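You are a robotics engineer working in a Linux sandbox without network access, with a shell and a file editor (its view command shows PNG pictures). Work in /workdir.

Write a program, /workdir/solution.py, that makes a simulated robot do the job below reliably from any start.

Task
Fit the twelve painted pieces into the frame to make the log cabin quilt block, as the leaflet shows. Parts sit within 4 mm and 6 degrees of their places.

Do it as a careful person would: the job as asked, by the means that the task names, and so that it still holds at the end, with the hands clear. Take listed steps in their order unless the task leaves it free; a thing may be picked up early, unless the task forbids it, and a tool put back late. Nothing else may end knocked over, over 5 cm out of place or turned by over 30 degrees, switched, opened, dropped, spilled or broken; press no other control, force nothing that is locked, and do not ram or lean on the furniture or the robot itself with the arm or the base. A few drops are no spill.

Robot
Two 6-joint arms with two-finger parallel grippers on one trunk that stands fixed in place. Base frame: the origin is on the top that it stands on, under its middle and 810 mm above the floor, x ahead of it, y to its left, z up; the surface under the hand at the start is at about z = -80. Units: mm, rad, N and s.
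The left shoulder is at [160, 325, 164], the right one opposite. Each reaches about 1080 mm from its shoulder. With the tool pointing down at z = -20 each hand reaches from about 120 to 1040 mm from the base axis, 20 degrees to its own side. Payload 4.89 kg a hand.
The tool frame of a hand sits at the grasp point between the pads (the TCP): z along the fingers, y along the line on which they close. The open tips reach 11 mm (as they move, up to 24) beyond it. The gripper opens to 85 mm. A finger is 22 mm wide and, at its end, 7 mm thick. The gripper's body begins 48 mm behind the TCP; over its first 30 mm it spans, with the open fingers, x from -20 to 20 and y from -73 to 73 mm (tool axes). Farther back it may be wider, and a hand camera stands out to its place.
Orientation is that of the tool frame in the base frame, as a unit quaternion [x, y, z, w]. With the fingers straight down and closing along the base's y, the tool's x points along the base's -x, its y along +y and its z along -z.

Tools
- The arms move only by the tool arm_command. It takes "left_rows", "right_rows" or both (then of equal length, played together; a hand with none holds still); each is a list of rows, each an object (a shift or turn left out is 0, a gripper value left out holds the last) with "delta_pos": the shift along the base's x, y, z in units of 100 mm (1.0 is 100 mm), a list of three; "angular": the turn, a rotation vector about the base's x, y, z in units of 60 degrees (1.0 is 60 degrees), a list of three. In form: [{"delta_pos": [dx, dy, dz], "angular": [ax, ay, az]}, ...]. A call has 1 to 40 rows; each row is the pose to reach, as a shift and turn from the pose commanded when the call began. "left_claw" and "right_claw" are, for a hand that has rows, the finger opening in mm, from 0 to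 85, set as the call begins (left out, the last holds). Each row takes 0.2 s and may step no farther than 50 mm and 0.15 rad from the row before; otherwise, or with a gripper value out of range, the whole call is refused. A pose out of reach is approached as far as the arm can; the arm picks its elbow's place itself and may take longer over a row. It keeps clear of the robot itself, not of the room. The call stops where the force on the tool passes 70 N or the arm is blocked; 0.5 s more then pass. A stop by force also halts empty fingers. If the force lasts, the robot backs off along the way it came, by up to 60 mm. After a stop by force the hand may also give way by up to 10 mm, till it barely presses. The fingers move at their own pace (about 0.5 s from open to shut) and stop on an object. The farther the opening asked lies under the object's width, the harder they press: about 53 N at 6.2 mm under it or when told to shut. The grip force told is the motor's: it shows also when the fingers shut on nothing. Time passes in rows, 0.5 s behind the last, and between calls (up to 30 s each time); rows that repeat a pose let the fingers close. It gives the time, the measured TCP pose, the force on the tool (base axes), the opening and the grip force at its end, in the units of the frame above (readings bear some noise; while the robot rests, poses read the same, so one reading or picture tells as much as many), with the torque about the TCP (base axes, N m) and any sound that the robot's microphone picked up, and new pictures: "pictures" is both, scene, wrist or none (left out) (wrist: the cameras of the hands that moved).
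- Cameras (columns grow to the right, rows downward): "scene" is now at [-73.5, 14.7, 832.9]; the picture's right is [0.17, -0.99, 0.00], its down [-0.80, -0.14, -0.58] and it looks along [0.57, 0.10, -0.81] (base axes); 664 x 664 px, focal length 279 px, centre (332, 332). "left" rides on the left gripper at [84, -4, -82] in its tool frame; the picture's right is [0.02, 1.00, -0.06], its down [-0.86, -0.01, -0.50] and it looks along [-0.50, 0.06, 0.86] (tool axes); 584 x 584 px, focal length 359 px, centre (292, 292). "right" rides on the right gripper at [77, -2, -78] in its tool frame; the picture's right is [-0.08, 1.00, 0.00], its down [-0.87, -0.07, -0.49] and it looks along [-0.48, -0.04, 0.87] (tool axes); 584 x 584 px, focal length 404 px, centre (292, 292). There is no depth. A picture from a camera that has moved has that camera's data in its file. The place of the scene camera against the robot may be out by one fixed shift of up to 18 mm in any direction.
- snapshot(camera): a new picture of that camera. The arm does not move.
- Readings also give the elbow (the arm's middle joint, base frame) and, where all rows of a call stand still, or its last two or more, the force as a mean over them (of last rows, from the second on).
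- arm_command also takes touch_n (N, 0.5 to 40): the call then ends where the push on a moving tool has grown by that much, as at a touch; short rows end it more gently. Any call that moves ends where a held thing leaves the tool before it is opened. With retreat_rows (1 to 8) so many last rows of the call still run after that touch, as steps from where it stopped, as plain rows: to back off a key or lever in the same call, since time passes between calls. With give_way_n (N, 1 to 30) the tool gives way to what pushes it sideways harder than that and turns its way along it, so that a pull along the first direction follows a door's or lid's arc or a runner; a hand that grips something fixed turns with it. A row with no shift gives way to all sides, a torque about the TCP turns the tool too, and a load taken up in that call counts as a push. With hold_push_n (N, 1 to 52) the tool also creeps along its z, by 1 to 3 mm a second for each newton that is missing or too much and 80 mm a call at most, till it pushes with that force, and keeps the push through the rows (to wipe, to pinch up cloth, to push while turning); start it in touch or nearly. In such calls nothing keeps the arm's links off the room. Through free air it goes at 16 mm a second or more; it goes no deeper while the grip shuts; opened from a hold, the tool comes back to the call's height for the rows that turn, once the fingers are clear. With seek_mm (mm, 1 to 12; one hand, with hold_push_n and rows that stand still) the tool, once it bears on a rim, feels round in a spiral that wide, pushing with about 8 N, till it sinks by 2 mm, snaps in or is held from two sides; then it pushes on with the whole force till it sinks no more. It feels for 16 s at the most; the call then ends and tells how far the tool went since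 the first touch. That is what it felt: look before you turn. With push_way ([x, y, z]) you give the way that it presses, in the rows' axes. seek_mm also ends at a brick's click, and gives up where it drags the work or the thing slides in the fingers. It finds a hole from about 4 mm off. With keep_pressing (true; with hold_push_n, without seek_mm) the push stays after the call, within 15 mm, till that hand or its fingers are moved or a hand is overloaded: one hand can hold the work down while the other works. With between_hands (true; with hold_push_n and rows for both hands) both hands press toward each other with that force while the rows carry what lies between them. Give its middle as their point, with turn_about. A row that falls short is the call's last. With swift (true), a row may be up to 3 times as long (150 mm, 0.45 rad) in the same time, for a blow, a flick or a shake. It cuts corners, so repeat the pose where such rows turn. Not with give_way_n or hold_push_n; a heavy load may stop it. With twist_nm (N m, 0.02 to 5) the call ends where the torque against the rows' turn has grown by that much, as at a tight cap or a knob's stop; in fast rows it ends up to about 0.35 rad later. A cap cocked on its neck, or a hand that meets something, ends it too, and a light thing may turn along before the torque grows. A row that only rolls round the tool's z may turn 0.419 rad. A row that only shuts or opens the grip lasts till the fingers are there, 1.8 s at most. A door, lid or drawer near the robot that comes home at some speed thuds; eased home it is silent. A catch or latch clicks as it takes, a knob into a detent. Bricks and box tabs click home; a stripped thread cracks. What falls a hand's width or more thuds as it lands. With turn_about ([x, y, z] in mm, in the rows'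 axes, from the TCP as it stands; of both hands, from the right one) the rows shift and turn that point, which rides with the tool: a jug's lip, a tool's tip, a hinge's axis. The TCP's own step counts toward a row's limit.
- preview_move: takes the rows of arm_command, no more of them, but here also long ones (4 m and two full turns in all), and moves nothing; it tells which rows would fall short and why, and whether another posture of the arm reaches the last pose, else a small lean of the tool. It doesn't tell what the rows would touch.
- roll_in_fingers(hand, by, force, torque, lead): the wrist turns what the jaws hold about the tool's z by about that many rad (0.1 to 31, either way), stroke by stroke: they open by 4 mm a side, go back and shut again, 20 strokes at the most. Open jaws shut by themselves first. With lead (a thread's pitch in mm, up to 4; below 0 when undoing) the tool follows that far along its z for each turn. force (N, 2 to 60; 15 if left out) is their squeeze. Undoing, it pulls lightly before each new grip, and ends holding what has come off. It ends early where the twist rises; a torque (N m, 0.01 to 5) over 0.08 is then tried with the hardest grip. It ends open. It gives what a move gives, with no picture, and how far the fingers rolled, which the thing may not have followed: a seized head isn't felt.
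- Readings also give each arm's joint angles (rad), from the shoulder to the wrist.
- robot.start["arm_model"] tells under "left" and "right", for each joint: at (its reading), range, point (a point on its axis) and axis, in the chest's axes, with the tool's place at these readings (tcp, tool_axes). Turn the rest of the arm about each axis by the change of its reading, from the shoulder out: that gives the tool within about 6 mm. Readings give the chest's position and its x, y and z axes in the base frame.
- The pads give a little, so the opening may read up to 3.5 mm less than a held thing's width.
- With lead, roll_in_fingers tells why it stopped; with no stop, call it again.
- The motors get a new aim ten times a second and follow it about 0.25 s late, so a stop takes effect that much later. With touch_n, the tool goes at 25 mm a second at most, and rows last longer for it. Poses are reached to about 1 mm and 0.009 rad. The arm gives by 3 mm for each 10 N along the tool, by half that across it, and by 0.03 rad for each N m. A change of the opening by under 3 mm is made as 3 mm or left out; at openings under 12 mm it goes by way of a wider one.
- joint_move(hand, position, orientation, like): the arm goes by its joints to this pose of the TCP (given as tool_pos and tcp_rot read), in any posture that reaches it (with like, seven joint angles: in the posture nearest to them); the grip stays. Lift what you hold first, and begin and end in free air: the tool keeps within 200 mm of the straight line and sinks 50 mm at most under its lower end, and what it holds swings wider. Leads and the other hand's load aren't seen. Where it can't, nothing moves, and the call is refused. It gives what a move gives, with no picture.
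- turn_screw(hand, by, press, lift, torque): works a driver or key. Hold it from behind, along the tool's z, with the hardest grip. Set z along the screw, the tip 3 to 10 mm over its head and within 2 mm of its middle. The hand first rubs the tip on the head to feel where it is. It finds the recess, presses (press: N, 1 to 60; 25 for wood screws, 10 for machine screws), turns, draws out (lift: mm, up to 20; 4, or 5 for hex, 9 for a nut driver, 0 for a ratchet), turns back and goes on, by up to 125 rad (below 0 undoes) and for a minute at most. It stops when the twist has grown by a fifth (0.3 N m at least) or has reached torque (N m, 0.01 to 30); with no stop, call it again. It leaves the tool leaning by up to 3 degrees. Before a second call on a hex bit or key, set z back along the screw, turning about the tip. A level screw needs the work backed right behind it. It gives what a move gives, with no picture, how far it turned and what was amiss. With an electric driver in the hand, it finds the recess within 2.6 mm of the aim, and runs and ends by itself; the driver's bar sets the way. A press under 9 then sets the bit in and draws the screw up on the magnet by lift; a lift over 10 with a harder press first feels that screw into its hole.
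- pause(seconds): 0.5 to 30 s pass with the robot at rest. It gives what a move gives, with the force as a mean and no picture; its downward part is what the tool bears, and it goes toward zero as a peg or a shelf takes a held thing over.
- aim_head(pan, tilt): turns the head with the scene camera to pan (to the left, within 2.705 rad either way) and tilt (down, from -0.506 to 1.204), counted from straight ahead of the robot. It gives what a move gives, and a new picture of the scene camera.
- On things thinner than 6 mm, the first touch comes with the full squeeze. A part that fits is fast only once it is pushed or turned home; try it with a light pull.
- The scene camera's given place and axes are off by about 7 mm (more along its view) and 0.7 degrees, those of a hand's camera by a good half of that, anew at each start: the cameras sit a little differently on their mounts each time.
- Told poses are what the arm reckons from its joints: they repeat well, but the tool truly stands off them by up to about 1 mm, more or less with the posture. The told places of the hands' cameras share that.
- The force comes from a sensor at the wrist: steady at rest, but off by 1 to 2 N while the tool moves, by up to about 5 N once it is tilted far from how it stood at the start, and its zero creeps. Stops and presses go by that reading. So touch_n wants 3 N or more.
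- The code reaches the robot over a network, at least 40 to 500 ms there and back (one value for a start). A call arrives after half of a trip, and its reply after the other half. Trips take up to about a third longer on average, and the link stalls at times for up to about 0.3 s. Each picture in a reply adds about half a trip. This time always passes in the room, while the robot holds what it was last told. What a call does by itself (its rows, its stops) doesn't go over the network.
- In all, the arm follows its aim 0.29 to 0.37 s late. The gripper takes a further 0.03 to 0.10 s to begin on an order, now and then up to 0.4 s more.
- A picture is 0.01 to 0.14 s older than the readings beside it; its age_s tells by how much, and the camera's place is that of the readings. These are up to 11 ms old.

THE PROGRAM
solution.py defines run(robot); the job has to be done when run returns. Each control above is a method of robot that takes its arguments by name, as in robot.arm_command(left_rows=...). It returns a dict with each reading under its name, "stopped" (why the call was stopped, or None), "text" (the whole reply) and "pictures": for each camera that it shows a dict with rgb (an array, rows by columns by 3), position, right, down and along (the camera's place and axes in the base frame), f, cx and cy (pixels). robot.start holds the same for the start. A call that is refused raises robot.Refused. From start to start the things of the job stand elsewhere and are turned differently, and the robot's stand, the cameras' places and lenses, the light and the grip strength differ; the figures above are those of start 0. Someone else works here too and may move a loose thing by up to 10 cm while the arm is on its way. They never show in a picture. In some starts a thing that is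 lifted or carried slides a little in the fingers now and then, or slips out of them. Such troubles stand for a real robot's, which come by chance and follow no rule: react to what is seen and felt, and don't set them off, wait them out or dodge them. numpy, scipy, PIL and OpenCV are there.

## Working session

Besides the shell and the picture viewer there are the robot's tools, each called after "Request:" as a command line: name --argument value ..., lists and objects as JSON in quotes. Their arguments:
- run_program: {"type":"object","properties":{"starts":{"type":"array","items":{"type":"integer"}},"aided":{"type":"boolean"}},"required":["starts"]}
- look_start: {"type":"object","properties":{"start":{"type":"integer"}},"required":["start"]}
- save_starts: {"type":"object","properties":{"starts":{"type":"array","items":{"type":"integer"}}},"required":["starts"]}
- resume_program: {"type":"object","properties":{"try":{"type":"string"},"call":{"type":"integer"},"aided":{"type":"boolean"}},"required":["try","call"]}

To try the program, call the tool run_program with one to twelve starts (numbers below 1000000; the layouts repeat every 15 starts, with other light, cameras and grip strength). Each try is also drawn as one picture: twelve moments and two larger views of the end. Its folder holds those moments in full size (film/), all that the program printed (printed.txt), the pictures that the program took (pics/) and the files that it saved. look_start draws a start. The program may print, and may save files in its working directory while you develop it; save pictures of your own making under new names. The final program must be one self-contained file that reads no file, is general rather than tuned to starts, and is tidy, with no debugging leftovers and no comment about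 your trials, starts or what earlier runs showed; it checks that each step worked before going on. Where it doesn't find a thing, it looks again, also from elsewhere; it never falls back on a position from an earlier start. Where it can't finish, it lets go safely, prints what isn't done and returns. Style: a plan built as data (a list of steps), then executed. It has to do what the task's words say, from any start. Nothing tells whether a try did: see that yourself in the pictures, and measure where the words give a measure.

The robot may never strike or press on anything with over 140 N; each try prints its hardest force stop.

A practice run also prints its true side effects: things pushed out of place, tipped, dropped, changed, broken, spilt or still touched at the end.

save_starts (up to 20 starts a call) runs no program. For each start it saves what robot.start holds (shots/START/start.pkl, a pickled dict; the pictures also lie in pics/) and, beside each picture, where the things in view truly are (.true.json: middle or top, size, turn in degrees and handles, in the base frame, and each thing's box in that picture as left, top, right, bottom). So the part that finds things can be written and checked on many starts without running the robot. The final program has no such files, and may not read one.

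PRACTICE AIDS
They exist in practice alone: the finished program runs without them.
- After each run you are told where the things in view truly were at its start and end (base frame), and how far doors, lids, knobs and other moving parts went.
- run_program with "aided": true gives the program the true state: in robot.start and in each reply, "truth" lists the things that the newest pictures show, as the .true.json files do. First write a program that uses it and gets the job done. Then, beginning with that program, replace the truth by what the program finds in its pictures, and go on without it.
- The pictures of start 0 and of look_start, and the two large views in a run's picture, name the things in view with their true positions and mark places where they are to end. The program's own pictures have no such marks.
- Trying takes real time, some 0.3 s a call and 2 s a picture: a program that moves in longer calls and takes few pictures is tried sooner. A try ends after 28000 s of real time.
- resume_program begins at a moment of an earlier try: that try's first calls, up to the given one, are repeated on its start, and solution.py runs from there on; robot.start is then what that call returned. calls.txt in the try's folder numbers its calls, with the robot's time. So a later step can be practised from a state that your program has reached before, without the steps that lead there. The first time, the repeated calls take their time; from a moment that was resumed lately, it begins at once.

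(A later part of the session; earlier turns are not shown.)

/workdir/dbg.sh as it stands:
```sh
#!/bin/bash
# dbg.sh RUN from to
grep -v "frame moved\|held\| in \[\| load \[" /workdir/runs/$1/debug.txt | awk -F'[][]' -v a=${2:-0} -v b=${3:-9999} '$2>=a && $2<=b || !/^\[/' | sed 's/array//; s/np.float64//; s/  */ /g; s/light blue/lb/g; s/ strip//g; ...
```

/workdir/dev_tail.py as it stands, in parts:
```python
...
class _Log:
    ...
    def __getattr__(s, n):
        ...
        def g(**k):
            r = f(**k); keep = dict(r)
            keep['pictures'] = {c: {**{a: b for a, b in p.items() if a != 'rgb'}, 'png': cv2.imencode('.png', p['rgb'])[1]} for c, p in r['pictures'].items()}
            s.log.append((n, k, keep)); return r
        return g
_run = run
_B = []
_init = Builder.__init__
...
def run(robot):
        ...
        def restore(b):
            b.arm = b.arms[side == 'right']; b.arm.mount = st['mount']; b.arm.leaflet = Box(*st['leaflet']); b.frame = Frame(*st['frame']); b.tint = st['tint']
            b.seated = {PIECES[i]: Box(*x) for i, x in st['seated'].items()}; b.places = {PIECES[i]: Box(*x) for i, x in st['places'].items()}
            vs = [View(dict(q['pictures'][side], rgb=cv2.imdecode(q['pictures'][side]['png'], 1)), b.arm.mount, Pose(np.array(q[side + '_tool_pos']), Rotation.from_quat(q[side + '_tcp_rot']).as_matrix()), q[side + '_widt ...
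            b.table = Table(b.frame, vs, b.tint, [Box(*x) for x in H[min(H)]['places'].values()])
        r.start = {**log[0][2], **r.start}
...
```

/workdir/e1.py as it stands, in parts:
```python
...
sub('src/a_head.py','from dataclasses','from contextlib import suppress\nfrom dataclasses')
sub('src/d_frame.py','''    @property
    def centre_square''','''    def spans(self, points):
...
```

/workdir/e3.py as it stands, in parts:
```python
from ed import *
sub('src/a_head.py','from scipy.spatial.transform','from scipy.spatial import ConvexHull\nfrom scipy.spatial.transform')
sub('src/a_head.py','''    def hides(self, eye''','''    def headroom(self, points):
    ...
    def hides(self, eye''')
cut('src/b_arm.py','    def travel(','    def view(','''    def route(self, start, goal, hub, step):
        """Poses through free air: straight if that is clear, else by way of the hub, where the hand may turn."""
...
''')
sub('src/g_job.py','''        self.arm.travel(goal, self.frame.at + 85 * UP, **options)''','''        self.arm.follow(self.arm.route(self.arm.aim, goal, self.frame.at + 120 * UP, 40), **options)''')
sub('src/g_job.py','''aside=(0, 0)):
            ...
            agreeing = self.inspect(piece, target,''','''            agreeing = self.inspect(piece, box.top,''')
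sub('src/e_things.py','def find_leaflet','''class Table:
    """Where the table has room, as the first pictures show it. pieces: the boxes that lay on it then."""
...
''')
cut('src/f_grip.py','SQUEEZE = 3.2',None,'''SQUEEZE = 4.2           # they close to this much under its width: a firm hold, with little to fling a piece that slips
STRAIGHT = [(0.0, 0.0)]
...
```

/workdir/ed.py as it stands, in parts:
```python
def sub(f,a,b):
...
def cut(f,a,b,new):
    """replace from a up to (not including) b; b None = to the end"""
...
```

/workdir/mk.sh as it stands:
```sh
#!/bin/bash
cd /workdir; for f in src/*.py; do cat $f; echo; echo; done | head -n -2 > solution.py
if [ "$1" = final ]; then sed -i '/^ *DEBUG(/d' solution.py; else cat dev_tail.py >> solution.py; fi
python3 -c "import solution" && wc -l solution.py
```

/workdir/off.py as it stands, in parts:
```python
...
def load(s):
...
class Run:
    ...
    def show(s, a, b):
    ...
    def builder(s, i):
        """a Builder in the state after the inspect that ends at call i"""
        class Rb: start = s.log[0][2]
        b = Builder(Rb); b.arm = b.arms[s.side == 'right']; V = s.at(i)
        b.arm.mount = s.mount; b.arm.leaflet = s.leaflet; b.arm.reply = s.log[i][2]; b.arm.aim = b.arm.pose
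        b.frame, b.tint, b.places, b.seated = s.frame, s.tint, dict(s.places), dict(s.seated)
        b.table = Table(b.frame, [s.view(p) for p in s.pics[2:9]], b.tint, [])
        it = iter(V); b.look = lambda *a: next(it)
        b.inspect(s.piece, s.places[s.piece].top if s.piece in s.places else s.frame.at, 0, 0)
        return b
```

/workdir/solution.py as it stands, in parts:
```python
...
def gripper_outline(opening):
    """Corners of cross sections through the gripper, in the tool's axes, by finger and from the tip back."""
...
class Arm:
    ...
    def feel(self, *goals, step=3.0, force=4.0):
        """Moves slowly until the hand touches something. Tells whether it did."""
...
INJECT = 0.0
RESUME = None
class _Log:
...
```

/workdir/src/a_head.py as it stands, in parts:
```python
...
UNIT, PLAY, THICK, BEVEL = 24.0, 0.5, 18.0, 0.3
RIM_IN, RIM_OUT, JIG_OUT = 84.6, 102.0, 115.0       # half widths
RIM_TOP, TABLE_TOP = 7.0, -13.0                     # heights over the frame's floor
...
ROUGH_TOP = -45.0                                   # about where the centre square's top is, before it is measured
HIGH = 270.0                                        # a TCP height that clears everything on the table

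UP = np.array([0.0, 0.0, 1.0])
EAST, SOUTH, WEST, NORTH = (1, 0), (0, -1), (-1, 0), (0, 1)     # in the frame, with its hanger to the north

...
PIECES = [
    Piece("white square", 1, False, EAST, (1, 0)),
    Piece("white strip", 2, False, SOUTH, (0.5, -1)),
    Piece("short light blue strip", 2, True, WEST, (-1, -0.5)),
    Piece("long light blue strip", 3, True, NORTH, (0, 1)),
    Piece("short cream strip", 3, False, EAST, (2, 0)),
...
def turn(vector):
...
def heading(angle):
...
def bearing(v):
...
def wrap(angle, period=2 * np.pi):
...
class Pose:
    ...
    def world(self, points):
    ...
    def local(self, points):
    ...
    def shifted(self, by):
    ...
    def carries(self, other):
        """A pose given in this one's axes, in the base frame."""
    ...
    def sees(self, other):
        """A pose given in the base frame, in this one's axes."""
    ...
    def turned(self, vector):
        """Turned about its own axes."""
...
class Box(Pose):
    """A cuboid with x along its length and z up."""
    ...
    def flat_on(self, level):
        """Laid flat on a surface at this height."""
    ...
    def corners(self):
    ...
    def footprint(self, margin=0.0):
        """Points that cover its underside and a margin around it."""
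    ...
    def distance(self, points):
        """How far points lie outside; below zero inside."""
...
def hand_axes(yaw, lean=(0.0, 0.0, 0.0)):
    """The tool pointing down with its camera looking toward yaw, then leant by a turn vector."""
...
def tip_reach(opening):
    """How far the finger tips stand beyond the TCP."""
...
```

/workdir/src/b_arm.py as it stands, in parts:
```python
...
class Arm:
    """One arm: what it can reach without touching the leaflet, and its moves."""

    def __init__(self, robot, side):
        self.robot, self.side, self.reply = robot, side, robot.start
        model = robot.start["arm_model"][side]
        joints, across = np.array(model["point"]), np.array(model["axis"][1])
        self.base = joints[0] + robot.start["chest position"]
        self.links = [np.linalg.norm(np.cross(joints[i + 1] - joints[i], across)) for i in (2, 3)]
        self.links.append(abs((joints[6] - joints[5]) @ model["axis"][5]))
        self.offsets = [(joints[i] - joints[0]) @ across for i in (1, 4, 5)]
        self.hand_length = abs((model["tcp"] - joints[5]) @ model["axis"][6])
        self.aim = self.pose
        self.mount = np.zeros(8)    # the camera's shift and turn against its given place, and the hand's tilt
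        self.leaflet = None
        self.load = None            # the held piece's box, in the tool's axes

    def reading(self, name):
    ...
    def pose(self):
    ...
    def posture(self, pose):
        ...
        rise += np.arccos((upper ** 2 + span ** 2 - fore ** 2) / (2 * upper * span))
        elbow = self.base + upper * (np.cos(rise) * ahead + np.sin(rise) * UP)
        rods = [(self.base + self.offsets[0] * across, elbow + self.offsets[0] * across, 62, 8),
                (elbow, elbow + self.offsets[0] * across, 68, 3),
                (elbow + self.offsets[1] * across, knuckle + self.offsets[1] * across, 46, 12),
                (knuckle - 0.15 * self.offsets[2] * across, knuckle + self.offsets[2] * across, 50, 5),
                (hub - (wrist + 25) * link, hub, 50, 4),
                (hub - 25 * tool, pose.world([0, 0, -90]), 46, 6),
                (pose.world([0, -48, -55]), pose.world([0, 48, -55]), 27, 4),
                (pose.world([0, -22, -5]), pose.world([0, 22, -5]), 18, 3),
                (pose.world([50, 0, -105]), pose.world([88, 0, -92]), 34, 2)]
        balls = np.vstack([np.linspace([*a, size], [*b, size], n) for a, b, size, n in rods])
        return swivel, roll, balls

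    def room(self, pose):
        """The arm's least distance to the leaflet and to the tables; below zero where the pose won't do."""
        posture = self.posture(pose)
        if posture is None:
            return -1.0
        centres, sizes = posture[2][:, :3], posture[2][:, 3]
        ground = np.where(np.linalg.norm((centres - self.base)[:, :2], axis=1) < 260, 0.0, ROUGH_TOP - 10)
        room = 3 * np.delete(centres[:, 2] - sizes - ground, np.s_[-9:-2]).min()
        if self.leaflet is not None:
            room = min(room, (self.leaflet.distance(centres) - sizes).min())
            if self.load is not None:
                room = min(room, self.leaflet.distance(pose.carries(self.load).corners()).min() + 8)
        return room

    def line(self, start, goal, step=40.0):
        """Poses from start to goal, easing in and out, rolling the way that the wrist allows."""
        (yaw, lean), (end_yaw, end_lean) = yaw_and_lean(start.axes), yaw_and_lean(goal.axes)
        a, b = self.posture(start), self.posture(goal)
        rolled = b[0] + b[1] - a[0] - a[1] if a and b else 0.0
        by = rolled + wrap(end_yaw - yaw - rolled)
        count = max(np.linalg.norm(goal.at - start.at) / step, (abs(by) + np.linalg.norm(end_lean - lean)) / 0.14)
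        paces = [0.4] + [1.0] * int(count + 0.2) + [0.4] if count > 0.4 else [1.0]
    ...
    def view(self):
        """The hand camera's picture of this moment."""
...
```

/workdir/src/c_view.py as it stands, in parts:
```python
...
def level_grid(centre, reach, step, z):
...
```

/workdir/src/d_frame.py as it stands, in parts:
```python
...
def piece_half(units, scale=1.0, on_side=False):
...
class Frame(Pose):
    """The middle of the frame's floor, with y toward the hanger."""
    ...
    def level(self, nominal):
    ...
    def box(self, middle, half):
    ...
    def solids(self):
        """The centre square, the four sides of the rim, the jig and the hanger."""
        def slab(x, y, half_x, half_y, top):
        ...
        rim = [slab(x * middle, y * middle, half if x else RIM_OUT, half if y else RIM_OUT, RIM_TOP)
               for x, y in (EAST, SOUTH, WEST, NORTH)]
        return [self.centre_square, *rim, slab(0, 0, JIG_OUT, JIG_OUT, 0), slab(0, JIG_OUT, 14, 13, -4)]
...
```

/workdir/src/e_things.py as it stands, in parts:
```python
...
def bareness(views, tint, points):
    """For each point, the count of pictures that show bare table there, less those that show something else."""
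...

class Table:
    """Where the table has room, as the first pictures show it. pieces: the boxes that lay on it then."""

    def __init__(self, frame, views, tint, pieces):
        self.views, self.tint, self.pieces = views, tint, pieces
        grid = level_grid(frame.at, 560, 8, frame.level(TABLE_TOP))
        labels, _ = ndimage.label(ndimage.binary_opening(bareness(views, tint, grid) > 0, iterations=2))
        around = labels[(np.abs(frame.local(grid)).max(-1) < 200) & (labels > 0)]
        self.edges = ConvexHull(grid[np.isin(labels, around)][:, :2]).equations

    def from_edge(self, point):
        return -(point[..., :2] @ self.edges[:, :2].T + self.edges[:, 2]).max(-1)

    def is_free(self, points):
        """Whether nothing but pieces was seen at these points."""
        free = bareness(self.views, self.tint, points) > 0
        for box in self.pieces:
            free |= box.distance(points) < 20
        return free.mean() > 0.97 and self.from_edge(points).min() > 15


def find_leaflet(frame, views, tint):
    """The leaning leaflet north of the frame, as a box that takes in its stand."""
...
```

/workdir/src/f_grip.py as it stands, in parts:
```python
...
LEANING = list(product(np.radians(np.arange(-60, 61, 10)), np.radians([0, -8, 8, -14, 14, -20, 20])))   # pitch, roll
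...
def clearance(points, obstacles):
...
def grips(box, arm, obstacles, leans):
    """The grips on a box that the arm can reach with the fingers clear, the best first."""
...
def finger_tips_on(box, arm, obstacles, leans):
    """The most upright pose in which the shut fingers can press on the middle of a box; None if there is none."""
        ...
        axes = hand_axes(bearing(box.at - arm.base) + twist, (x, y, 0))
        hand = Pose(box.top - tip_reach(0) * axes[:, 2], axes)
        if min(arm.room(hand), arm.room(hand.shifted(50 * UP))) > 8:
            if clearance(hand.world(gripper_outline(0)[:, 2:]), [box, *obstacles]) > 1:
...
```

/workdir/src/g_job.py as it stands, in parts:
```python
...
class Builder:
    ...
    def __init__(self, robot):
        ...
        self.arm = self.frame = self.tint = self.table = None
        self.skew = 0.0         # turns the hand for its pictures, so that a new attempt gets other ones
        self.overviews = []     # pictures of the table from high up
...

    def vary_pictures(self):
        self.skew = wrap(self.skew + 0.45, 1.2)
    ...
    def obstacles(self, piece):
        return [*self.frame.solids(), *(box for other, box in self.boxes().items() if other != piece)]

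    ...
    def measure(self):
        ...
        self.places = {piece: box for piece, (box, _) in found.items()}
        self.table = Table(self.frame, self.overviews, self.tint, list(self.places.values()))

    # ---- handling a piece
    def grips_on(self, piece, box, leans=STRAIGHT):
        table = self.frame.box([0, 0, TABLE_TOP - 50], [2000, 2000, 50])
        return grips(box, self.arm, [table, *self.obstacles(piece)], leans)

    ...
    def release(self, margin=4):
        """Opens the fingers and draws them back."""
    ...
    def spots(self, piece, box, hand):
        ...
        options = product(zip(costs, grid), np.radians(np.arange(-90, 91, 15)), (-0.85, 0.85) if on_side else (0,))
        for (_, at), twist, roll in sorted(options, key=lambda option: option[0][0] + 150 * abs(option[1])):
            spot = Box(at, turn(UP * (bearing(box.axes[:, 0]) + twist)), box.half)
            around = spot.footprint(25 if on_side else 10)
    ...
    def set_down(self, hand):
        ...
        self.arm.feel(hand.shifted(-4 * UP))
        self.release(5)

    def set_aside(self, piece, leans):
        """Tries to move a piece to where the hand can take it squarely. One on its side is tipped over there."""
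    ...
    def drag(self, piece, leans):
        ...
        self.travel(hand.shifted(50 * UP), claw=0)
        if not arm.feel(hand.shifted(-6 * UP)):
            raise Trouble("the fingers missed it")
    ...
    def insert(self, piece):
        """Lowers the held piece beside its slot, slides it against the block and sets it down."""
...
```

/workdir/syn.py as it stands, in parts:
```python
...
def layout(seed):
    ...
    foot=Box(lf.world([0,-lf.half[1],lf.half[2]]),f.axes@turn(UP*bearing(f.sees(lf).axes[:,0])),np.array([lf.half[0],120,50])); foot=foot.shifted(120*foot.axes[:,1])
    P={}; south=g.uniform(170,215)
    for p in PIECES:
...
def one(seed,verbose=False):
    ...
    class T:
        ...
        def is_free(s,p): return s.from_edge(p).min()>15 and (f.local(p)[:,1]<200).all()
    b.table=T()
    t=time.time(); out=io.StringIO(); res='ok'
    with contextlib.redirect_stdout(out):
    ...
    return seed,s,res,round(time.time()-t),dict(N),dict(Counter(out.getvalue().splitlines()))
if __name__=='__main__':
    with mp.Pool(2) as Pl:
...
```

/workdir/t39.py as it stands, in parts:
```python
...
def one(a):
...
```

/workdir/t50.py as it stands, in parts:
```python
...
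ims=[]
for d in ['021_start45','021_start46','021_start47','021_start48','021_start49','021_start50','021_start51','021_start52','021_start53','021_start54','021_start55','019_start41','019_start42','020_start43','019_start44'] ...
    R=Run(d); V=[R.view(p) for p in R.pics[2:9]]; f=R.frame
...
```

```bash
cd /workdir && python3 - <<'E'
from ed import *
f='src/b_arm.py'
sub(f,'what it can reach without touching the leaflet, and its moves','what it can reach without touching anything, and its moves')
sub(f,'''        self.leaflet = None
''','''        self.leaflet = None
        self.furniture = []         # boxes that only the gripper may come near
''')
sub(f,'''                (pose.world([0, -48, -55]), pose.world([0, 48, -55]), 27, 4),
                (pose.world([0, -22, -5]), pose.world([0, 22, -5]), 18, 3),
                (pose.world([50, 0, -105]), pose.world([88, 0, -92]), 34, 2)]
''','''                (pose.world([50, 0, -105]), pose.world([88, 0, -92]), 34, 2),
                (pose.world([0, -48, -55]), pose.world([0, 48, -55]), 27, 4),
                (pose.world([0, -22, -5]), pose.world([0, 22, -5]), 18, 3)]
''')
cut(f,'    def room(self','    def line(','''    def room(self, pose):
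        """The arm's least distance to the leaflet and the furniture; below zero where the pose won't do."""
        posture = self.posture(pose)
        if posture is None:
            return -1.0
        centres, sizes = posture[2][:, :3], posture[2][:, 3]
        behind_gripper = np.linalg.norm(centres - pose.at, axis=1) > 80
        gaps = [(box.distance(centres) - sizes)[behind_gripper].min() for box in self.furniture]
        if self.leaflet is not None:
            gaps.append((self.leaflet.distance(centres) - sizes).min())
            if self.load is not None:
                gaps.append(self.leaflet.distance(pose.carries(self.load).corners()).min() + 8)
        return min(gaps, default=np.inf)

''')
f='src/e_things.py'
cut(f,'class Table:','    def from_edge','''class Table:
    """The table as the first pictures show it, and what borders on it. pieces: the boxes that lay on it then."""

    def __init__(self, frame, views, tint, pieces):
        self.views, self.tint, self.pieces = views, tint, pieces
        grid = level_grid(frame.at, 560, 8, frame.level(TABLE_TOP))
        labels, _ = ndimage.label(ndimage.binary_opening(bareness(views, tint, grid) > 0, iterations=2))
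        around = labels[(np.abs(frame.local(grid)).max(-1) < 200) & (labels > 0)]
        bare = grid[np.isin(labels, around)]
        self.edges = ConvexHull(bare[:, :2]).equations

        def beyond(side, top):
            """All that lies past the table's edge on one side of the frame, up to a height."""
            way = frame.axes[:, :2] @ side
            edge = frame.at * [1, 1, 0] + way * ((bare - frame.at) @ way).max() + top * UP
            return Box(edge + FAR * (way - UP), frame.axes, np.full(3, FAR))

        self.slab = frame.box([0, 0, TABLE_TOP - FAR], np.full(3, FAR))
        self.wall = beyond(NORTH, FAR)
        self.stand = beyond(max(SIDES, key=lambda side: frame.local(np.zeros(3))[:2] @ side), 0.0)    # the robot's

''')
f='src/a_head.py'
sub(f,'''EAST, SOUTH, WEST, NORTH = (1, 0), (0, -1), (-1, 0), (0, 1)     # in the frame, with its hanger to the north''',
'''EAST, SOUTH, WEST, NORTH = SIDES = (1, 0), (0, -1), (-1, 0), (0, 1)     # in the frame, with its hanger to the north''')
sub(f,'''everything on the table
''','''everything on the table
FAR = 1500.0                                        # farther than the arm reaches
''')
sub('src/d_frame.py','for x, y in (EAST, SOUTH, WEST, NORTH)]','for x, y in SIDES]')
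f='src/g_job.py'
sub(f,'''        return [*self.frame.solids(), *(box for''','''        return [self.table.stand, *self.frame.solids(), *(box for''')
sub(f,'''        self.table = Table(self.frame, self.overviews, self.tint, list(self.places.values()))
''','''        self.note_table(Table(self.frame, self.overviews, self.tint, list(self.places.values())))

    def note_table(self, table):
        """Tells the arm what to keep clear of, leaving room for a piece on the table or on the block."""
        self.table = table
        block = self.frame.box([0, 0, 0], [JIG_OUT, JIG_OUT, 2 * THICK])
        self.arm.furniture = [table.slab.shifted(20 * UP), block, table.stand.shifted(10 * UP), table.wall]
''')
sub(f,'''        table = self.frame.box([0, 0, TABLE_TOP - 50], [2000, 2000, 50])
        return grips(box, self.arm, [table, *self.obstacles(piece)], leans)''','''        return grips(box, self.arm, [self.table.slab, *self.obstacles(piece)], leans)''')
sub('dev_tail.py',"b.table = Table(b.frame, vs, b.tint, [Box(*x) for x in H[min(H)]['places'].values()])","b.note_table(Table(b.frame, vs, b.tint, [Box(*x) for x in H[min(H)]['places'].values()]))")
sub('off.py',"b.table = Table(b.frame, [s.view(p) for p in s.pics[2:9]], b.tint, [])","b.note_table(Table(b.frame, [s.view(p) for p in s.pics[2:9]], b.tint, []))")
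sub('syn.py','''    b.table=T()
''','''    T.slab=f.box([0,0,TABLE_TOP-FAR],np.full(3,FAR)); T.wall=Box(f.world([0,490+FAR,0]),f.axes,np.full(3,FAR)); T.stand=Box(np.r_[f.world([448+FAR,0,0])[:2],-FAR],f.axes,np.full(3,FAR))
    b.note_table(T())
''')
sub('syn.py','south=g.uniform(170,215)','south=198+0*g.uniform(170,215)')
sub('dev_tail.py','''            s.log.append((n, k, keep)); return r''','''            s.log.append((n, k, keep))
            for l in r['text'].splitlines():
                if 'leant on' in l or 'was blocked' in l: print('!!', l)
            return r''')
E
./mk.sh; (YMAX=200 timeout 560 python3 syn.py 0 60)
```

```text
1691 solution.py
1 8 FAIL 14 {} {"long navy strip the fingers can't get at it [-310.  186.   -4.] 1058 123 ": 5}
9 7 ok 9 {'drag': 1} {}
11 2 ok 2 {'NEG move<release<set_down -1.00': 1} {}
14 2 ok 3 {'NEG follow<travel<pick -1.00': 1} {}
16 9 ok 9 {'drag': 1} {}
21 5 ok 9 {'drag': 1, 'NEG follow<travel<pick -1.00': 1} {}
34 1 ok 2 {'NEG move<release<set_down -1.00': 1} {}
47 1 ok 305 {'drag': 2} {}
51 6 ok 2 {'NEG move<feel<insert -1.00': 2, 'NEG set_claw<release<insert -1.00': 1, 'NEG move<release<insert -1.00': 1} {}
56 6 ok 14 {'drag': 1} {}
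58 9 ok 3 {'NEG move<feel<insert -1.00': 2, 'NEG set_claw<release<insert -1.00': 1, 'NEG move<release<insert -1.00': 1} {}
failed 1
```

```bash
cd /workdir && cat > syn2.py <<'E'
"""planner test on the real layouts; seeds >= 15 move / tip pieces"""
import syn
from syn import *
D=['021_start45','021_start46','021_start47','021_start48','021_start49','021_start50','021_start51','021_start52','021_start53','021_start54','021_start55','019_start41','019_start42','020_start43','019_start44']
H=[pickle.load(open(f'runs/{d}/state.pkl','rb'))['history'] for d in D]
def layout(seed):
    g=np.random.default_rng(seed); s=seed%15; h=H[s]; st=h[min(h)]; f=Frame(*st['frame']); lf=Box(*st['leaflet']); P={}
    for j in sorted(h):
        for i,b in h[j]['places'].items(): P.setdefault(PIECES[i],Box(*b))
    P={p:b.flat_on(f.level(TABLE_TOP)) for p,b in P.items()}
    foot=Box(lf.world([0,-lf.half[1],lf.half[2]]),f.axes@turn(UP*bearing(f.sees(lf).axes[:,0])),np.array([lf.half[0],120,50])); foot=foot.shifted(120*foot.axes[:,1])
    if seed>=15:
        for p in PIECES:
            for _ in range(200):
                hf=piece_half(p.units,f.scale,g.random()<SIDE)
                b=replace(P[p],half=hf).shifted(g.uniform(30,100)*heading(g.uniform(0,7))).turned(UP*g.uniform(-.3,.3)).flat_on(f.level(TABLE_TOP)); pts=b.footprint()+3*UP; l=f.local(pts)
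                if clearance(pts,[foot,*(x for q,x in P.items() if q!=p),*f.solids()])>4 and l[:,1].min()>-195 and l[:,0].max()<445: P[p]=b; break
    return s,st['side'],f,lf,P,198
SIDE=float(os.environ.get('SIDE',.05))
syn.layout=layout
if __name__=='__main__':
    with mp.Pool(2) as Pl:
        n=0
        for r in Pl.imap(one,range(int(sys.argv[1]),int(sys.argv[2]))):
            n+=r[2]=='FAIL'
            if r[4] or r[5] or r[3]>20: print(*r,flush=True)
        print('failed',n)
E
timeout 570 python3 syn2.py 0 105 | cut -c1-250
```

```text
4 4 ok 2 {'NEG follow<travel<pick -1.00': 1} {}
7 7 ok 2 {'NEG follow<travel<pick -1.00': 1} {}
11 11 ok 2 {'NEG follow<travel<pick -1.00': 1} {}
21 6 ok 62 {'drag': 1} {}
26 11 ok 4 {'drag': 1} {}
27 12 FAIL 51 {} {"long cream strip the fingers can't get at it [-363.   56.   -4.] 1046 266 ": 5}
31 1 ok 2 {'NEG follow<travel<pick -1.00': 1} {}
32 2 ok 77 {} {}
34 4 FAIL 6 {} {"short cream strip the fingers can't get at it [-392. -118.   -4.] 1099 263 ": 5}
35 5 ok 215 {'NEG move<drag<<genexpr> -1.53': 1, 'drag': 2} {}
37 7 FAIL 46 {} {"long cream strip the fingers can't get at it [-247.  359.   -4.] 987 90 ": 5}
41 11 FAIL 6 {'NEG follow<travel<pick -1.00': 1} {"short cream strip the fingers can't get at it [-444.   16.   -4.] 1147 241 ": 5}
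42 12 FAIL 7 {} {"long cream strip the fingers can't get at it [-403.  127.   -4.] 1084 293 ": 5}
43 13 ok 2 {'NEG move<release<set_down -1.00': 1} {}
46 1 FAIL 5 {} {"short light blue strip the fingers can't get at it [-331.  234.   -4.] 1097 65 ": 5}
50 5 ok 2 {'drag': 1} {}
51 6 FAIL 301 {'drag': 2} {"long navy strip the fingers can't get at it [-448.   26.   -4.] 1132 323 ": 5}
56 11 FAIL 7 {} {"long cream strip the fingers can't get at it [-382. -139.   -4.] 1123 353 ": 5}
63 3 FAIL 11 {'NEG follow<travel<pick -1.00': 1} {"long navy strip the fingers can't get at it [-361. -100.   -4.] 1083 370 ": 5}
65 5 ok 3 {'NEG follow<travel<pick -1.00': 1} {}
66 6 FAIL 9 {} {"long navy strip the fingers can't get at it [-413.   -8.   -4.] 1104 312 ": 5}
67 7 FAIL 14 {} {"long cream strip the fingers can't get at it [-253.  370.   -4.] 995 99 ": 5}
71 11 FAIL 6 {'NEG move<feel<insert -1.00': 2, 'NEG set_claw<release<insert -1.00': 1, 'NEG move<release<insert -1.00': 1, 'NEG follow<travel<pick -1.00': 1} {"short cream strip the fingers can't get at it [-409.   23.   -4.] 1111 216 ": 5}
72 12 ok 69 {'drag': 1} {}
74 14 ok 2 {'drag': 1} {}
75 0 ok 4 {'drag': 1} {}
77 2 ok 5 {'drag': 1} {}
79 4 FAIL 7 {} {"short cream strip the fingers can't get at it [-361. -155.   -4.] 1080 290 ": 5}
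86 11 FAIL 6 {} {"short cream strip the fingers can't get at it [-415.   12.   -4.] 1118 228 ": 5}
87 12 ok 8 {'drag': 1} {}
90 0 FAIL 6 {} {"long cream strip the fingers can't get at it [-447.   57.   -4.] 1087 297 ": 5}
92 2 ok 8 {'drag': 1} {}
96 6 FAIL 9 {} {"long navy strip the fingers can't get at it [-432.    7.   -4.] 1120 343 ": 5}
97 7 FAIL 10 {'NEG follow<travel<pick -1.00': 1} {"long navy strip the fingers can't get at it [-379.  -22.   -4.] 1114 406 ": 5}
98 8 ok 2 {'drag': 1} {}
```

```bash
cd /workdir && cat > t52.py <<'E'
from syn2 import *
for seed in map(int,sys.argv[1:]):
    b,p=one(seed,True); arm=b.arm; box=b.places[p]
    print(seed,p.name,np.round(arm.links),round(arm.hand_length),'r',np.linalg.norm((box.at-arm.base)[:2]).round(),'angle to radial',round(np.degrees(wrap(bearing(box.axes[:,0])-bearing(box.at-arm.base),np.pi))),'tips',finger_tips_on(box,arm,b.obstacles(p),LEANING) is not None)
    out=heading(bearing(box.at-arm.base))
    for lean in np.arange(0.2,1.2,.15):
        axes=hand_axes(bearing(out),np.cross(lean*out,UP)); hand=Pose(box.top-tip_reach(0)*axes[:,2],axes); po=arm.posture(hand)
        if po:
            c,s=po[2][:,:3],po[2][:,3]; print('  ',round(lean,2),[round((x.distance(c)-s)[:-7].min()) for x in [arm.leaflet,*arm.furniture]],(arm.leaflet.distance(c)-s).argmin())
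E
python3 t52.py 27 34 79 63 42 66
```

```text
27 long cream strip [425. 392. 100.] 242 r 1046.0 angle to radial 85 tips True
   0.65 [36, 3, 55, 92, 226] 23
   0.8 [15, -18, 14, 92, 224] 23
   0.95 [-6, -40, -29, 92, 222] 23
   1.1 [-29, -61, -72, 92, 219] 23
34 short cream strip [425. 392. 100.] 242 r 1099.0 angle to radial -7 tips False
79 short cream strip [425. 392. 100.] 242 r 1080.0 angle to radial -5 tips False
   0.95 [90, -41, -27, 83, 315] 23
   1.1 [68, -62, -71, 69, 314] 23
63 long navy strip [425. 392. 100.] 242 r 1083.0 angle to radial -58 tips False
   0.95 [61, -42, -26, 73, 302] 23
   1.1 [38, -63, -69, 58, 300] 23
42 long cream strip [425. 392. 100.] 242 r 1084.0 angle to radial -65 tips False
   0.95 [-52, -40, -29, 79, 170] 23
   1.1 [-64, -61, -51, 65, 169] 23
66 long navy strip [425. 392. 100.] 242 r 1104.0 angle to radial -85 tips False
```

```bash
cd /workdir && python3 - <<'E'
from ed import *
f='src/g_job.py'
sub(f,'# turns the hand for its pictures, so that a new attempt gets other ones','# turns the hand a little, so that a new attempt differs from the last')
s=open(f).read().replace('vary_pictures','vary'); open(f,'w').write(s)
sub(f,'''        for (_, at), twist, roll in sorted(options, key=lambda option: option[0][0] + 150 * abs(option[1])):
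''','''        for (_, at), twist, roll in sorted(options, key=lambda option: option[0][0] + 150 * abs(option[1] - self.skew)):
''')
sub(f,'''        self.release(5)
''','''        self.release(5)
        self.vary()
''')
E
python3 - <<'E'
import sys; sys.path.insert(0,'/workdir')
from off import *
def sh(R,a,b,units):
    for i in range(a,b+1):
        R.show(i,i)
        ts=[t for t in R.log[i][2]['truth'] if t['name'].startswith('painted') and round(t['size'][0]/24/R.frame.scale)==units]
        t=min(ts,key=lambda t:np.linalg.norm(R.pose(i).at-t['centre']))
        print('       ',R.frame.local(np.array(t['centre'])).round(),t['yaw'],t['tilt'],'in hand',R.pose(i).local(np.array(t['centre'])).round())
R=Run('021_start48'); sh(R,56,60,2); print(R.frame.scale)
E
cd /workdir; ./dbg.sh 021_start50 180 200; ./dbg.sh 021_start51 175 200
```

```text
56 181.3 4 {'right_claw': 31.9} [-154.52  -59.17   30.96] [3.31 2.24] [0.1, -0.1, -0.5] 32.0 0.1  *
        [-155.  -58.   -3.] -112.0 0 in hand [ 1. -1. 57.]
57 185.4 15 {'touch_n': 4.0} [-154.73  -59.37    1.06] [3.31 2.24] [-0.2, -0.6, -0.4] 32.0 0.0  
        [-155.  -58.   -3.] -112.0 0 in hand [ 1. -0. 27.]
58 187.3 4 {'right_claw': 17.7} [-156.07  -58.83    4.66] [-1.61 -8.33] [0.1, -0.9, 5.1] 16.4 0.5  
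        [-158.  -58.   -3.] -111.0 0 in hand [-0. -2. 31.]
59 189.6 4 {'right_claw': 24.4} [-155.93  -58.71    4.66] [-2.73 -6.68] [-0.5, 0.1, -0.9] 24.4 0.1  
        [-160.  -57.   -3.] -111.0 0 in hand [-0. -4. 31.]
60 192.0 8 {} [-154.86  -59.73   61.06] [1.66 1.12] [-0.2, -0.5, -1.0] 24.4 0.0  
        [-160.  -57.   -3.] -111.0 0 in hand [ 0. -6. 87.]
0.9312010977585283
[182] down [ 0.69 -2.58 4.33] [0.0, 0.5, 1.2] tip 0.1
[186] short navy [ 0.27 -0.89 0. ] 0.001
[188] long navy [-151.56 -171.95 -10.77] 1.451
[198] long navy [ 179.3 -141.68 -10.77] 1.414
[179] down [ 1.11 -1.66 3.13] [-0.1, -0.9, 0.8] tip 0.1
[183] short navy [ 1.18 -0.65 0. ] 0.002
[185] long navy [-348.97 -34.1 -12.04] 1.073
[196] long navy [-183.46 -16.53 -12.04] 1.066
```

```bash
cd /workdir && ./mk.sh && sed -i "s/^RESUME = None/RESUME = ('021_start50', 186)/" solution.py
```

```text
1692 solution.py
```

Request:
resume_program --try "021_start50" --call 186 --aided true

```text
start 50: the program ran to its end; ended at 611 s after 31 calls; force stops 0; side effects: none; picture: runs/022_start50/film.png
truly, at the start (base frame, mm): painted square middle [618.0, -107.0, -66.0], turned 114.0 degrees; painted strip middle [598.0, -178.0, -66.0], turned -21.0 degrees; painted strip middle [707.0, -85.0, -66.0], turned -132.0 degrees; painted strip middle [420.0, -198.0, -66.0], turned 171.0 degrees; painted strip middle [964.0, -343.0, -66.0], turned 37.0 degrees; painted strip middle [848.0, -454.0, -66.0], turned 178.0 degrees; painted strip middle [491.0, -322.0, -66.0], turned -171.0 degrees; painted strip middle [967.0, -409.0, -66.0], turned 178.0 degrees; painted strip middle [1020.0, -218.0, -66.0], turned -140.0 degrees; painted strip middle [463.0, -124.0, -66.0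], turned 18.0 degrees; painted strip middle [578.0, -260.0, -66.0], turned -172.0 degrees; painted strip middle [941.0, -179.0, -64.0], turned -88.0 degrees; block leaflet middle [674.0, -592.0, 50.0], turned 178.0 degrees; block frame middle [782.0, -276.0, -58.0], turned 175.0 degrees
truly, at the end (base frame, mm): painted square middle [757.0, -260.0, -53.0], turned 85.0 degrees; painted strip middle [772.0, -236.0, -53.0], turned -5.0 degrees; painted strip middle [808.0, -252.0, -53.0], turned -95.0 degrees; painted strip middle [779.0, -287.0, -53.0], turned 175.0 degrees; painted strip middle [732.0, -257.0, -53.0], turned 85.0 degrees; painted strip middle [773.0, -211.0, -53.0], turned 174.0 degrees; painted strip middle [833.0, -253.0, -53.0], turned -95.0 degrees; painted strip middle [777.0, -311.0, -53.0], turned 175.0 degrees; painted strip middle [706.0, -254.0, -53.0], turned 85.0 degrees; painted strip middle [776.0, -185.0, -53.0], turned -5.0 degrees; painted strip middle [858.0, -255.0, -53.0], turned -95.0 degrees; painted strip middle [775.0, -336.0, -53.0], turned 175.0 degrees; block frame middle [781.0, -275.0, -58.0], turned 175.0 degrees; block leaflet middle [674.0, -592.0, 50.0], turned 178.0 degrees
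[30] The block is complete.
```

```bash
cd /workdir && ./dbg.sh $(ls runs | tail -1); ./mk.sh && sed -i "s/^RESUME = None/RESUME = ('021_start51', 183); _sa = Builder.set_aside; Builder.set_aside = lambda s, p, l: l == STRAIGHT and _sa(s, p, l); _go = Builder.grips_on; Builder.grips_on = lambda s, p, b, l=None: _go(s, p, b)/" solution.py
```

```text
[2] long navy [-151.87 -172.07 -10.77] 1.451
[12] long navy [ 236.98 -137.27 -13.66] 1.441
[21] end [ 2.02 -2.25 8.55] [0.2, 0.1, 0.0]
[23] down [ 1.56 -1.9 5.19] [0.4, 0.6, 1.1] tip 0.3
[27] long navy [ 0.72 -0.17 0. ] 0.005
[30] ** The block is complete.
[31] ** RESULT 12 mm [1.1 1.3 1.4 1.1 0.7 1.3 0.5 0.8 1. 0.7 0.5 0.9] deg 1.2 tilts [0, 180] cpu 11 t 611.2
1692 solution.py
```

Request:
resume_program --try "021_start51" --call 183 --aided true

```text
start 51: the program ran to its end; ended at 747 s after 62 calls; force stops 0; side effects: none; picture: runs/023_start51/film.png
truly, at the start (base frame, mm): painted square middle [572.0, -230.0, -68.0], turned -85.0 degrees; painted strip middle [714.0, -98.0, -68.0], turned 168.0 degrees; painted strip middle [901.0, -297.0, -68.0], turned -151.0 degrees; painted strip middle [580.0, -378.0, -68.0], turned 62.0 degrees; painted strip middle [964.0, -424.0, -68.0], turned -135.0 degrees; painted strip middle [865.0, -91.0, -68.0], turned 164.0 degrees; painted strip middle [441.0, -201.0, -68.0], turned -1.0 degrees; painted strip middle [936.0, -357.0, -68.0], turned 173.0 degrees; painted strip middle [968.0, -165.0, -68.0], turned -168.0 degrees; painted strip middle [603.0, -80.0, -68.0], turned 6.0 degrees; painted strip middle [759.0, -431.0, -68.0], turned -165.0 degrees; painted strip middle [1086.0, -302.0, -68.0], turned -65.0 degrees; block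 leaflet middle [667.0, -608.0, 65.0], turned -179.0 degrees; block frame middle [740.0, -261.0, -60.0], turned 177.0 degrees
truly, at the end (base frame, mm): painted square middle [718.0, -249.0, -56.0], turned -93.0 degrees; painted strip middle [730.0, -227.0, -56.0], turned 177.0 degrees; painted strip middle [762.0, -241.0, -56.0], turned -93.0 degrees; painted strip middle [738.0, -272.0, -56.0], turned -3.0 degrees; painted strip middle [696.0, -248.0, -56.0], turned -94.0 degrees; painted strip middle [731.0, -205.0, -56.0], turned 177.0 degrees; painted strip middle [784.0, -242.0, -56.0], turned -93.0 degrees; painted strip middle [736.0, -295.0, -56.0], turned 177.0 degrees; painted strip middle [673.0, -247.0, -56.0], turned -93.0 degrees; painted strip middle [732.0, -184.0, -56.0], turned -3.0 degrees; painted strip middle [806.0, -244.0, -56.0], turned -93.0 degrees; painted strip middle [1086.0, -302.0, -68.0], turned -65.0 degrees; block frame middle [739.0, -262.0, -60.0], turned 177.0 degrees; block leaflet middle [667.0, -608.0, 65.0], turned -179.0 degrees
[2] Fitting the long navy strip: the fingers can't get at it.
[4] Fitting the long navy strip: the fingers can't get at it.
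[6] Fitting the long navy strip: the fingers can't get at it.
[8] Fitting the long navy strip: the fingers can't get at it.
[10] Fitting the long navy strip: the fingers can't get at it.
[12] Fitting the long navy strip: the fingers can't get at it.
[14] Fitting the long navy strip: the fingers can't get at it.
[16] Fitting the long navy strip: the fingers can't get at it.
[18] Fitting the long navy strip: the fingers can't get at it.
[20] Fitting the long navy strip: the fingers can't get at it.
[22] Fitting the long navy strip: the fingers can't get at it.
[24] Fitting the long navy strip: the fingers can't get at it.
[26] Fitting the long navy strip: the fingers can't get at it.
[28] Fitting the long navy strip: the fingers can't get at it.
[30] Fitting the long navy strip: the fingers can't get at it.
[32] Fitting the long navy strip: the fingers can't get at it.
[34] Fitting the long navy strip: the fingers can't get at it.
[36] Fitting the long navy strip: the fingers can't get at it.
[38] Fitting the long navy strip: the fingers can't get at it.
[40] Fitting the long navy strip: the fingers can't get at it.
[42] Fitting the long navy strip: the fingers can't get at it.
[44] Fitting the long navy strip: the fingers can't get at it.
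[46] Fitting the long navy strip: the fingers can't get at it.
[48] Fitting the long navy strip: the fingers can't get at it.
[50] Fitting the long navy strip: the fingers can't get at it.
[52] Fitting the long navy strip: the fingers can't get at it.
[54] Fitting the long navy strip: the fingers can't get at it.
[56] Fitting the long navy strip: the fingers can't get at it.
[58] Fitting the long navy strip: the fingers can't get at it.
[60] Fitting the long navy strip: the fingers can't get at it.
[61] Stopped: the long navy strip won't go into its slot. Not done: fit the long navy strip, check the whole block,
```

```bash
cd /workdir && ./mk.sh && sed -i "s/^RESUME = None/RESUME = ('021_start51', 183); _sa = Builder.set_aside; Builder.set_aside = lambda s, p, l: (l == STRAIGHT or s.tried['drag', p] > 1) and _sa(s, p, l)/" solution.py
```

```text
1692 solution.py
```

Request:
resume_program --try "021_start51" --call 183 --aided true

```text
start 51: the program ran to its end; ended at 686 s after 43 calls; force stops 0; side effects: none; picture: runs/024_start51/film.png
truly, at the start (base frame, mm): painted square middle [572.0, -230.0, -68.0], turned -85.0 degrees; painted strip middle [714.0, -98.0, -68.0], turned 168.0 degrees; painted strip middle [901.0, -297.0, -68.0], turned -151.0 degrees; painted strip middle [580.0, -378.0, -68.0], turned 62.0 degrees; painted strip middle [964.0, -424.0, -68.0], turned -135.0 degrees; painted strip middle [865.0, -91.0, -68.0], turned 164.0 degrees; painted strip middle [441.0, -201.0, -68.0], turned -1.0 degrees; painted strip middle [936.0, -357.0, -68.0], turned 173.0 degrees; painted strip middle [968.0, -165.0, -68.0], turned -168.0 degrees; painted strip middle [603.0, -80.0, -68.0], turned 6.0 degrees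; painted strip middle [759.0, -431.0, -68.0], turned -165.0 degrees; painted strip middle [1086.0, -302.0, -68.0], turned -65.0 degrees; block leaflet middle [667.0, -608.0, 65.0], turned -179.0 degrees; block frame middle [740.0, -261.0, -60.0], turned 177.0 degrees
truly, at the end (base frame, mm): painted square middle [718.0, -247.0, -56.0], turned -93.0 degrees; painted strip middle [730.0, -226.0, -56.0], turned 177.0 degrees; painted strip middle [762.0, -238.0, -56.0], turned -93.0 degrees; painted strip middle [738.0, -270.0, -56.0], turned -3.0 degrees; painted strip middle [696.0, -245.0, -56.0], turned -93.0 degrees; painted strip middle [731.0, -203.0, -56.0], turned 176.0 degrees; painted strip middle [784.0, -239.0, -56.0], turned -93.0 degrees; painted strip middle [737.0, -292.0, -56.0], turned 177.0 degrees; painted strip middle [673.0, -244.0, -56.0], turned -93.0 degrees; painted strip middle [732.0, -180.0, -56.0], turned -3.0 degrees; painted strip middle [806.0, -240.0, -56.0], turned -93.0 degrees; painted strip middle [736.0, -314.0, -56.0], turned -3.0 degrees; block frame middle [739.0, -260.0, -60.0], turned 177.0 degrees; block leaflet middle [667.0, -608.0, 65.0], turned -179.0 degrees
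[42] The block is complete.
```

```bash
cd /workdir && ./dbg.sh $(ls runs | tail -1); python3 - <<'E'
from off import *
R=Run(sorted(os.listdir('runs'))[-1])
for i in range(3,14):
    R.show(i,i)
    t=[t for t in R.log[i][2]['truth'] if t['name'].startswith('painted') and round(t['size'][0]/24/R.frame.scale)==7][0]
    print('       ',R.frame.local(np.array(t['centre'])).round(),t['yaw'],t['tilt'])
E
```

```text
[2] long navy [-349.08 -34.04 -12.04] 1.073
[6] dragged [19.18 -5.67 0. ]
[8] long navy [-348.54 -39.48 -12.04] 1.077
[12] dragged [17.61 9.48 0. ]
[14] long navy [-348.37 -39.74 -12.04] 1.073
[24] long navy [-182.69 -36.75 -12.04] 1.327
[33] end [ 1.42 -2.51 7.46] [2.3, -2.1, 0.4]
[35] down [ 1.12 -2.39 3.95] [0.3, -0.7, 0.9] tip 0.3
[39] long navy [ 0.33 -0.3 0. ] 0.002
[42] ** The block is complete.
[43] ** RESULT 12 mm [1.3 0.9 1.8 1.7 1.9 1.5 2.1 1.8 1.7 2.3 2.4 1.9] deg 0.7 tilts [0] cpu 18 t 685.4
3 568.0 17 {'right_claw': 0.0} [-349.93   33.82   55.09] [ 161.76 -484.76] [-0.4, -1.7, 0.6] 0.0 29.0  
        [-348.   33.   -3.] -65.0 0
4 572.4 21 {'touch_n': 4.0} [-349.82   33.72    9.89] [ 162.25 -484.56] [-0.7, -0.8, 1.9] 0.0 28.3 stopped in row 18 (right hand): the force on the tool changed by as mu 
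        [-348.   33.   -3.] -65.0 1
5 575.3 10 {} [-330.23   29.08    0.95] [ 164.08 -480.54] [-0.4, -1.3, 2.9] 0.0 28.5  
        [-348.   27.   -3.] -65.0 0
6 577.4 6 {} [-330.05   28.35   48.52] [ 161.3  -478.47] [-1.4, -1.1, 0.3] 0.0 28.1  
        [-348.   27.   -3.] -65.0 0
7 580.7 12 {'right_claw': 0.0} [-292.45  -18.92  167.14] [  61.73 -503.21] [0.0, -1.1, -0.1] 0.0 28.4  *
        [-348.   27.   -3.] -65.0 0
8 582.7 5 {'right_claw': 0.0} [-246.39   71.27  146.89] [  20.75 -165.05] [0.0, -0.6, 0.0] 0.0 28.9  *
        [-348.   27.   -3.] -65.0 0
9 588.6 14 {'right_claw': 0.0} [-348.35   28.59   53.64] [ 157.56 -481.15] [-1.3, -0.8, -0.5] 0.0 28.0  
        [-348.   27.   -3.] -65.0 0
10 592.9 21 {'touch_n': 4.0} [-348.44   28.5     9.93] [ 156.88 -480.88] [-0.8, -1.0, 0.7] 0.0 27.7 stopped in row 18 (right hand): the force on the tool changed by as mu 
        [-348.   27.   -3.] -65.0 0
11 595.8 10 {} [-330.46   38.05   -0.47] [ 156.88 -480.88] [-0.3, -0.6, 0.7] 0.0 28.5  
        [-348.   27.   -3.] -65.0 0
12 597.9 6 {} [-330.64   37.74   49.23] [ 156.88 -480.88] [-1.8, -0.5, 0.0] 0.0 28.6  
        [-348.   27.   -3.] -65.0 0
13 601.2 12 {'right_claw': 0.0} [-294.09   -9.85  168.47] [  59.93 -514.15] [-0.1, -1.1, -0.2] 0.0 28.6  *
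        [-348.   27.   -3.] -65.0 0
```

```bash
cd /workdir && python3 - <<'E'
from ed import *
sub('src/f_grip.py','''        hand = Pose(box.top - tip_reach(0) * axes[:, 2], axes)
''','''        tips = gripper_outline(0)[:, 0] @ axes.T
        hand = Pose(box.top - tips[tips[..., 2] < tips[..., 2].min() + 1].mean(0), axes)
''')
E
./mk.sh && sed -i "s/^RESUME = None/RESUME = ('021_start51', 183); _sa = Builder.set_aside; Builder.set_aside = lambda s, p, l: (l == STRAIGHT or s.tried['drag', p] > 1) and _sa(s, p, l)/" solution.py
```

```text
1693 solution.py
```

Request:
resume_program --try "021_start51" --call 183 --aided true

```text
start 51: the program ran to its end; ended at 681 s after 43 calls; force stops 0; side effects: none; picture: runs/025_start51/film.png
truly, at the start (base frame, mm): painted square middle [572.0, -230.0, -68.0], turned -85.0 degrees; painted strip middle [714.0, -98.0, -68.0], turned 168.0 degrees; painted strip middle [901.0, -297.0, -68.0], turned -151.0 degrees; painted strip middle [580.0, -378.0, -68.0], turned 62.0 degrees; painted strip middle [964.0, -424.0, -68.0], turned -135.0 degrees; painted strip middle [865.0, -91.0, -68.0], turned 164.0 degrees; painted strip middle [441.0, -201.0, -68.0], turned -1.0 degrees; painted strip middle [936.0, -357.0, -68.0], turned 173.0 degrees; painted strip middle [968.0, -165.0, -68.0], turned -168.0 degrees; painted strip middle [603.0, -80.0, -68.0], turned 6.0 degrees; painted strip middle [759.0, -431.0, -68.0], turned -165.0 degrees; painted strip middle [1086.0, -302.0, -68.0], turned -65.0 degrees; block leaflet middle [667.0, -608.0, 65.0], turned -179.0 degrees; block frame middle [740.0, -261.0, -60.0], turned 177.0 degrees
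truly, at the end (base frame, mm): painted square middle [718.0, -247.0, -56.0], turned -93.0 degrees; painted strip middle [730.0, -226.0, -56.0], turned 177.0 degrees; painted strip middle [762.0, -238.0, -56.0], turned -93.0 degrees; painted strip middle [738.0, -270.0, -56.0], turned -3.0 degrees; painted strip middle [696.0, -245.0, -56.0], turned -93.0 degrees; painted strip middle [731.0, -203.0, -56.0], turned 176.0 degrees; painted strip middle [784.0, -239.0, -56.0], turned -93.0 degrees; painted strip middle [737.0, -292.0, -56.0], turned 177.0 degrees; painted strip middle [673.0, -244.0, -56.0], turned -93.0 degrees; painted strip middle [732.0, -181.0, -56.0], turned -3.0 degrees; painted strip middle [806.0, -240.0, -56.0], turned -93.0 degrees; painted strip middle [736.0, -314.0, -56.0], turned -3.0 degrees; block frame middle [739.0, -260.0, -60.0], turned 177.0 degrees; block leaflet middle [667.0, -608.0, 65.0], turned -179.0 degrees
[42] The block is complete.
```

```bash
cd /workdir && ./dbg.sh $(ls runs | tail -1) | head -20; python3 - <<'E'
from off import *
R=Run(sorted(os.listdir('runs'))[-1])
for i in (4,5,10,11):
    R.show(i,i)
    t=[t for t in R.log[i][2]['truth'] if t['name'].startswith('painted') and round(t['size'][0]/24/R.frame.scale)==7][0]
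    print('       ',R.frame.local(np.array(t['centre'])).round(),t['yaw'],t['tilt'])
E
```

```text
[2] long navy [-349.08 -34.02 -12.04] 1.073
[6] dragged [19.18 -5.67 0. ]
[8] long navy [-330.41 -39.14 -12.04] 1.072
[12] dragged [17.56 9.57 0. ]
[14] long navy [-312.72 -30.61 -12.04] 1.073
[24] long navy [-182.19 -16.81 -12.04] 1.353
[33] end [ 0.92 -2.59 7.08] [1.6, -0.8, -0.3]
[35] down [ 0.84 -2.03 3.97] [0.3, 0.1, 1.3] tip 0.3
[39] long navy [0.59 0.12 0. ] 0.002
[42] ** The block is complete.
[43] ** RESULT 12 mm [1.3 0.9 1.6 1.6 1.9 1.4 1.9 1.7 1.6 1.3 2.2 1.9] deg 0.8 tilts [0] cpu 15 t 680.7
4 570.7 21 {'touch_n': 4.0} [-353.06   22.84    8.87] [ 317.48 -478.86] [0.1, -1.3, 1.9] 0.0 28.7 stopped in row 21 (right hand): the force on the tool changed by as mu 
        [-350.   33.   -3.] -65.0 0
5 573.5 10 {} [-334.87   17.72    8.82] [ 314.83 -485.2 ] [0.3, -2.0, 5.1] 0.0 28.6  
        [-331.   28.   -3.] -65.0 0
10 591.1 21 {'touch_n': 4.0} [-340.65   27.56    9.66] [  -0.04 -481.7 ] [0.3, -0.2, 1.1] 0.0 28.4 stopped in row 20 (right hand): the force on the tool changed by as mu 
        [-330.   27.   -3.] -65.0 0
11 594.0 10 {} [-324.2    35.75    9.72] [   2.36 -487.39] [1.9, 1.0, 5.8] 0.0 28.7  
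        [-314.   36.   -3.] -65.0 0
```

```bash
cd /workdir && python3 - <<'E'
from ed import *
sub('src/g_job.py','if not arm.feel(hand.shifted(-6 * UP)):','if not arm.feel(hand.shifted(-9 * UP)):')
E
./mk.sh; grep -n "^RESUME\|^INJECT" solution.py; rm -rf src_v5; cp -r src src_v5
```

```text
1693 solution.py
1616:INJECT = 0.0
1617:RESUME = None
```

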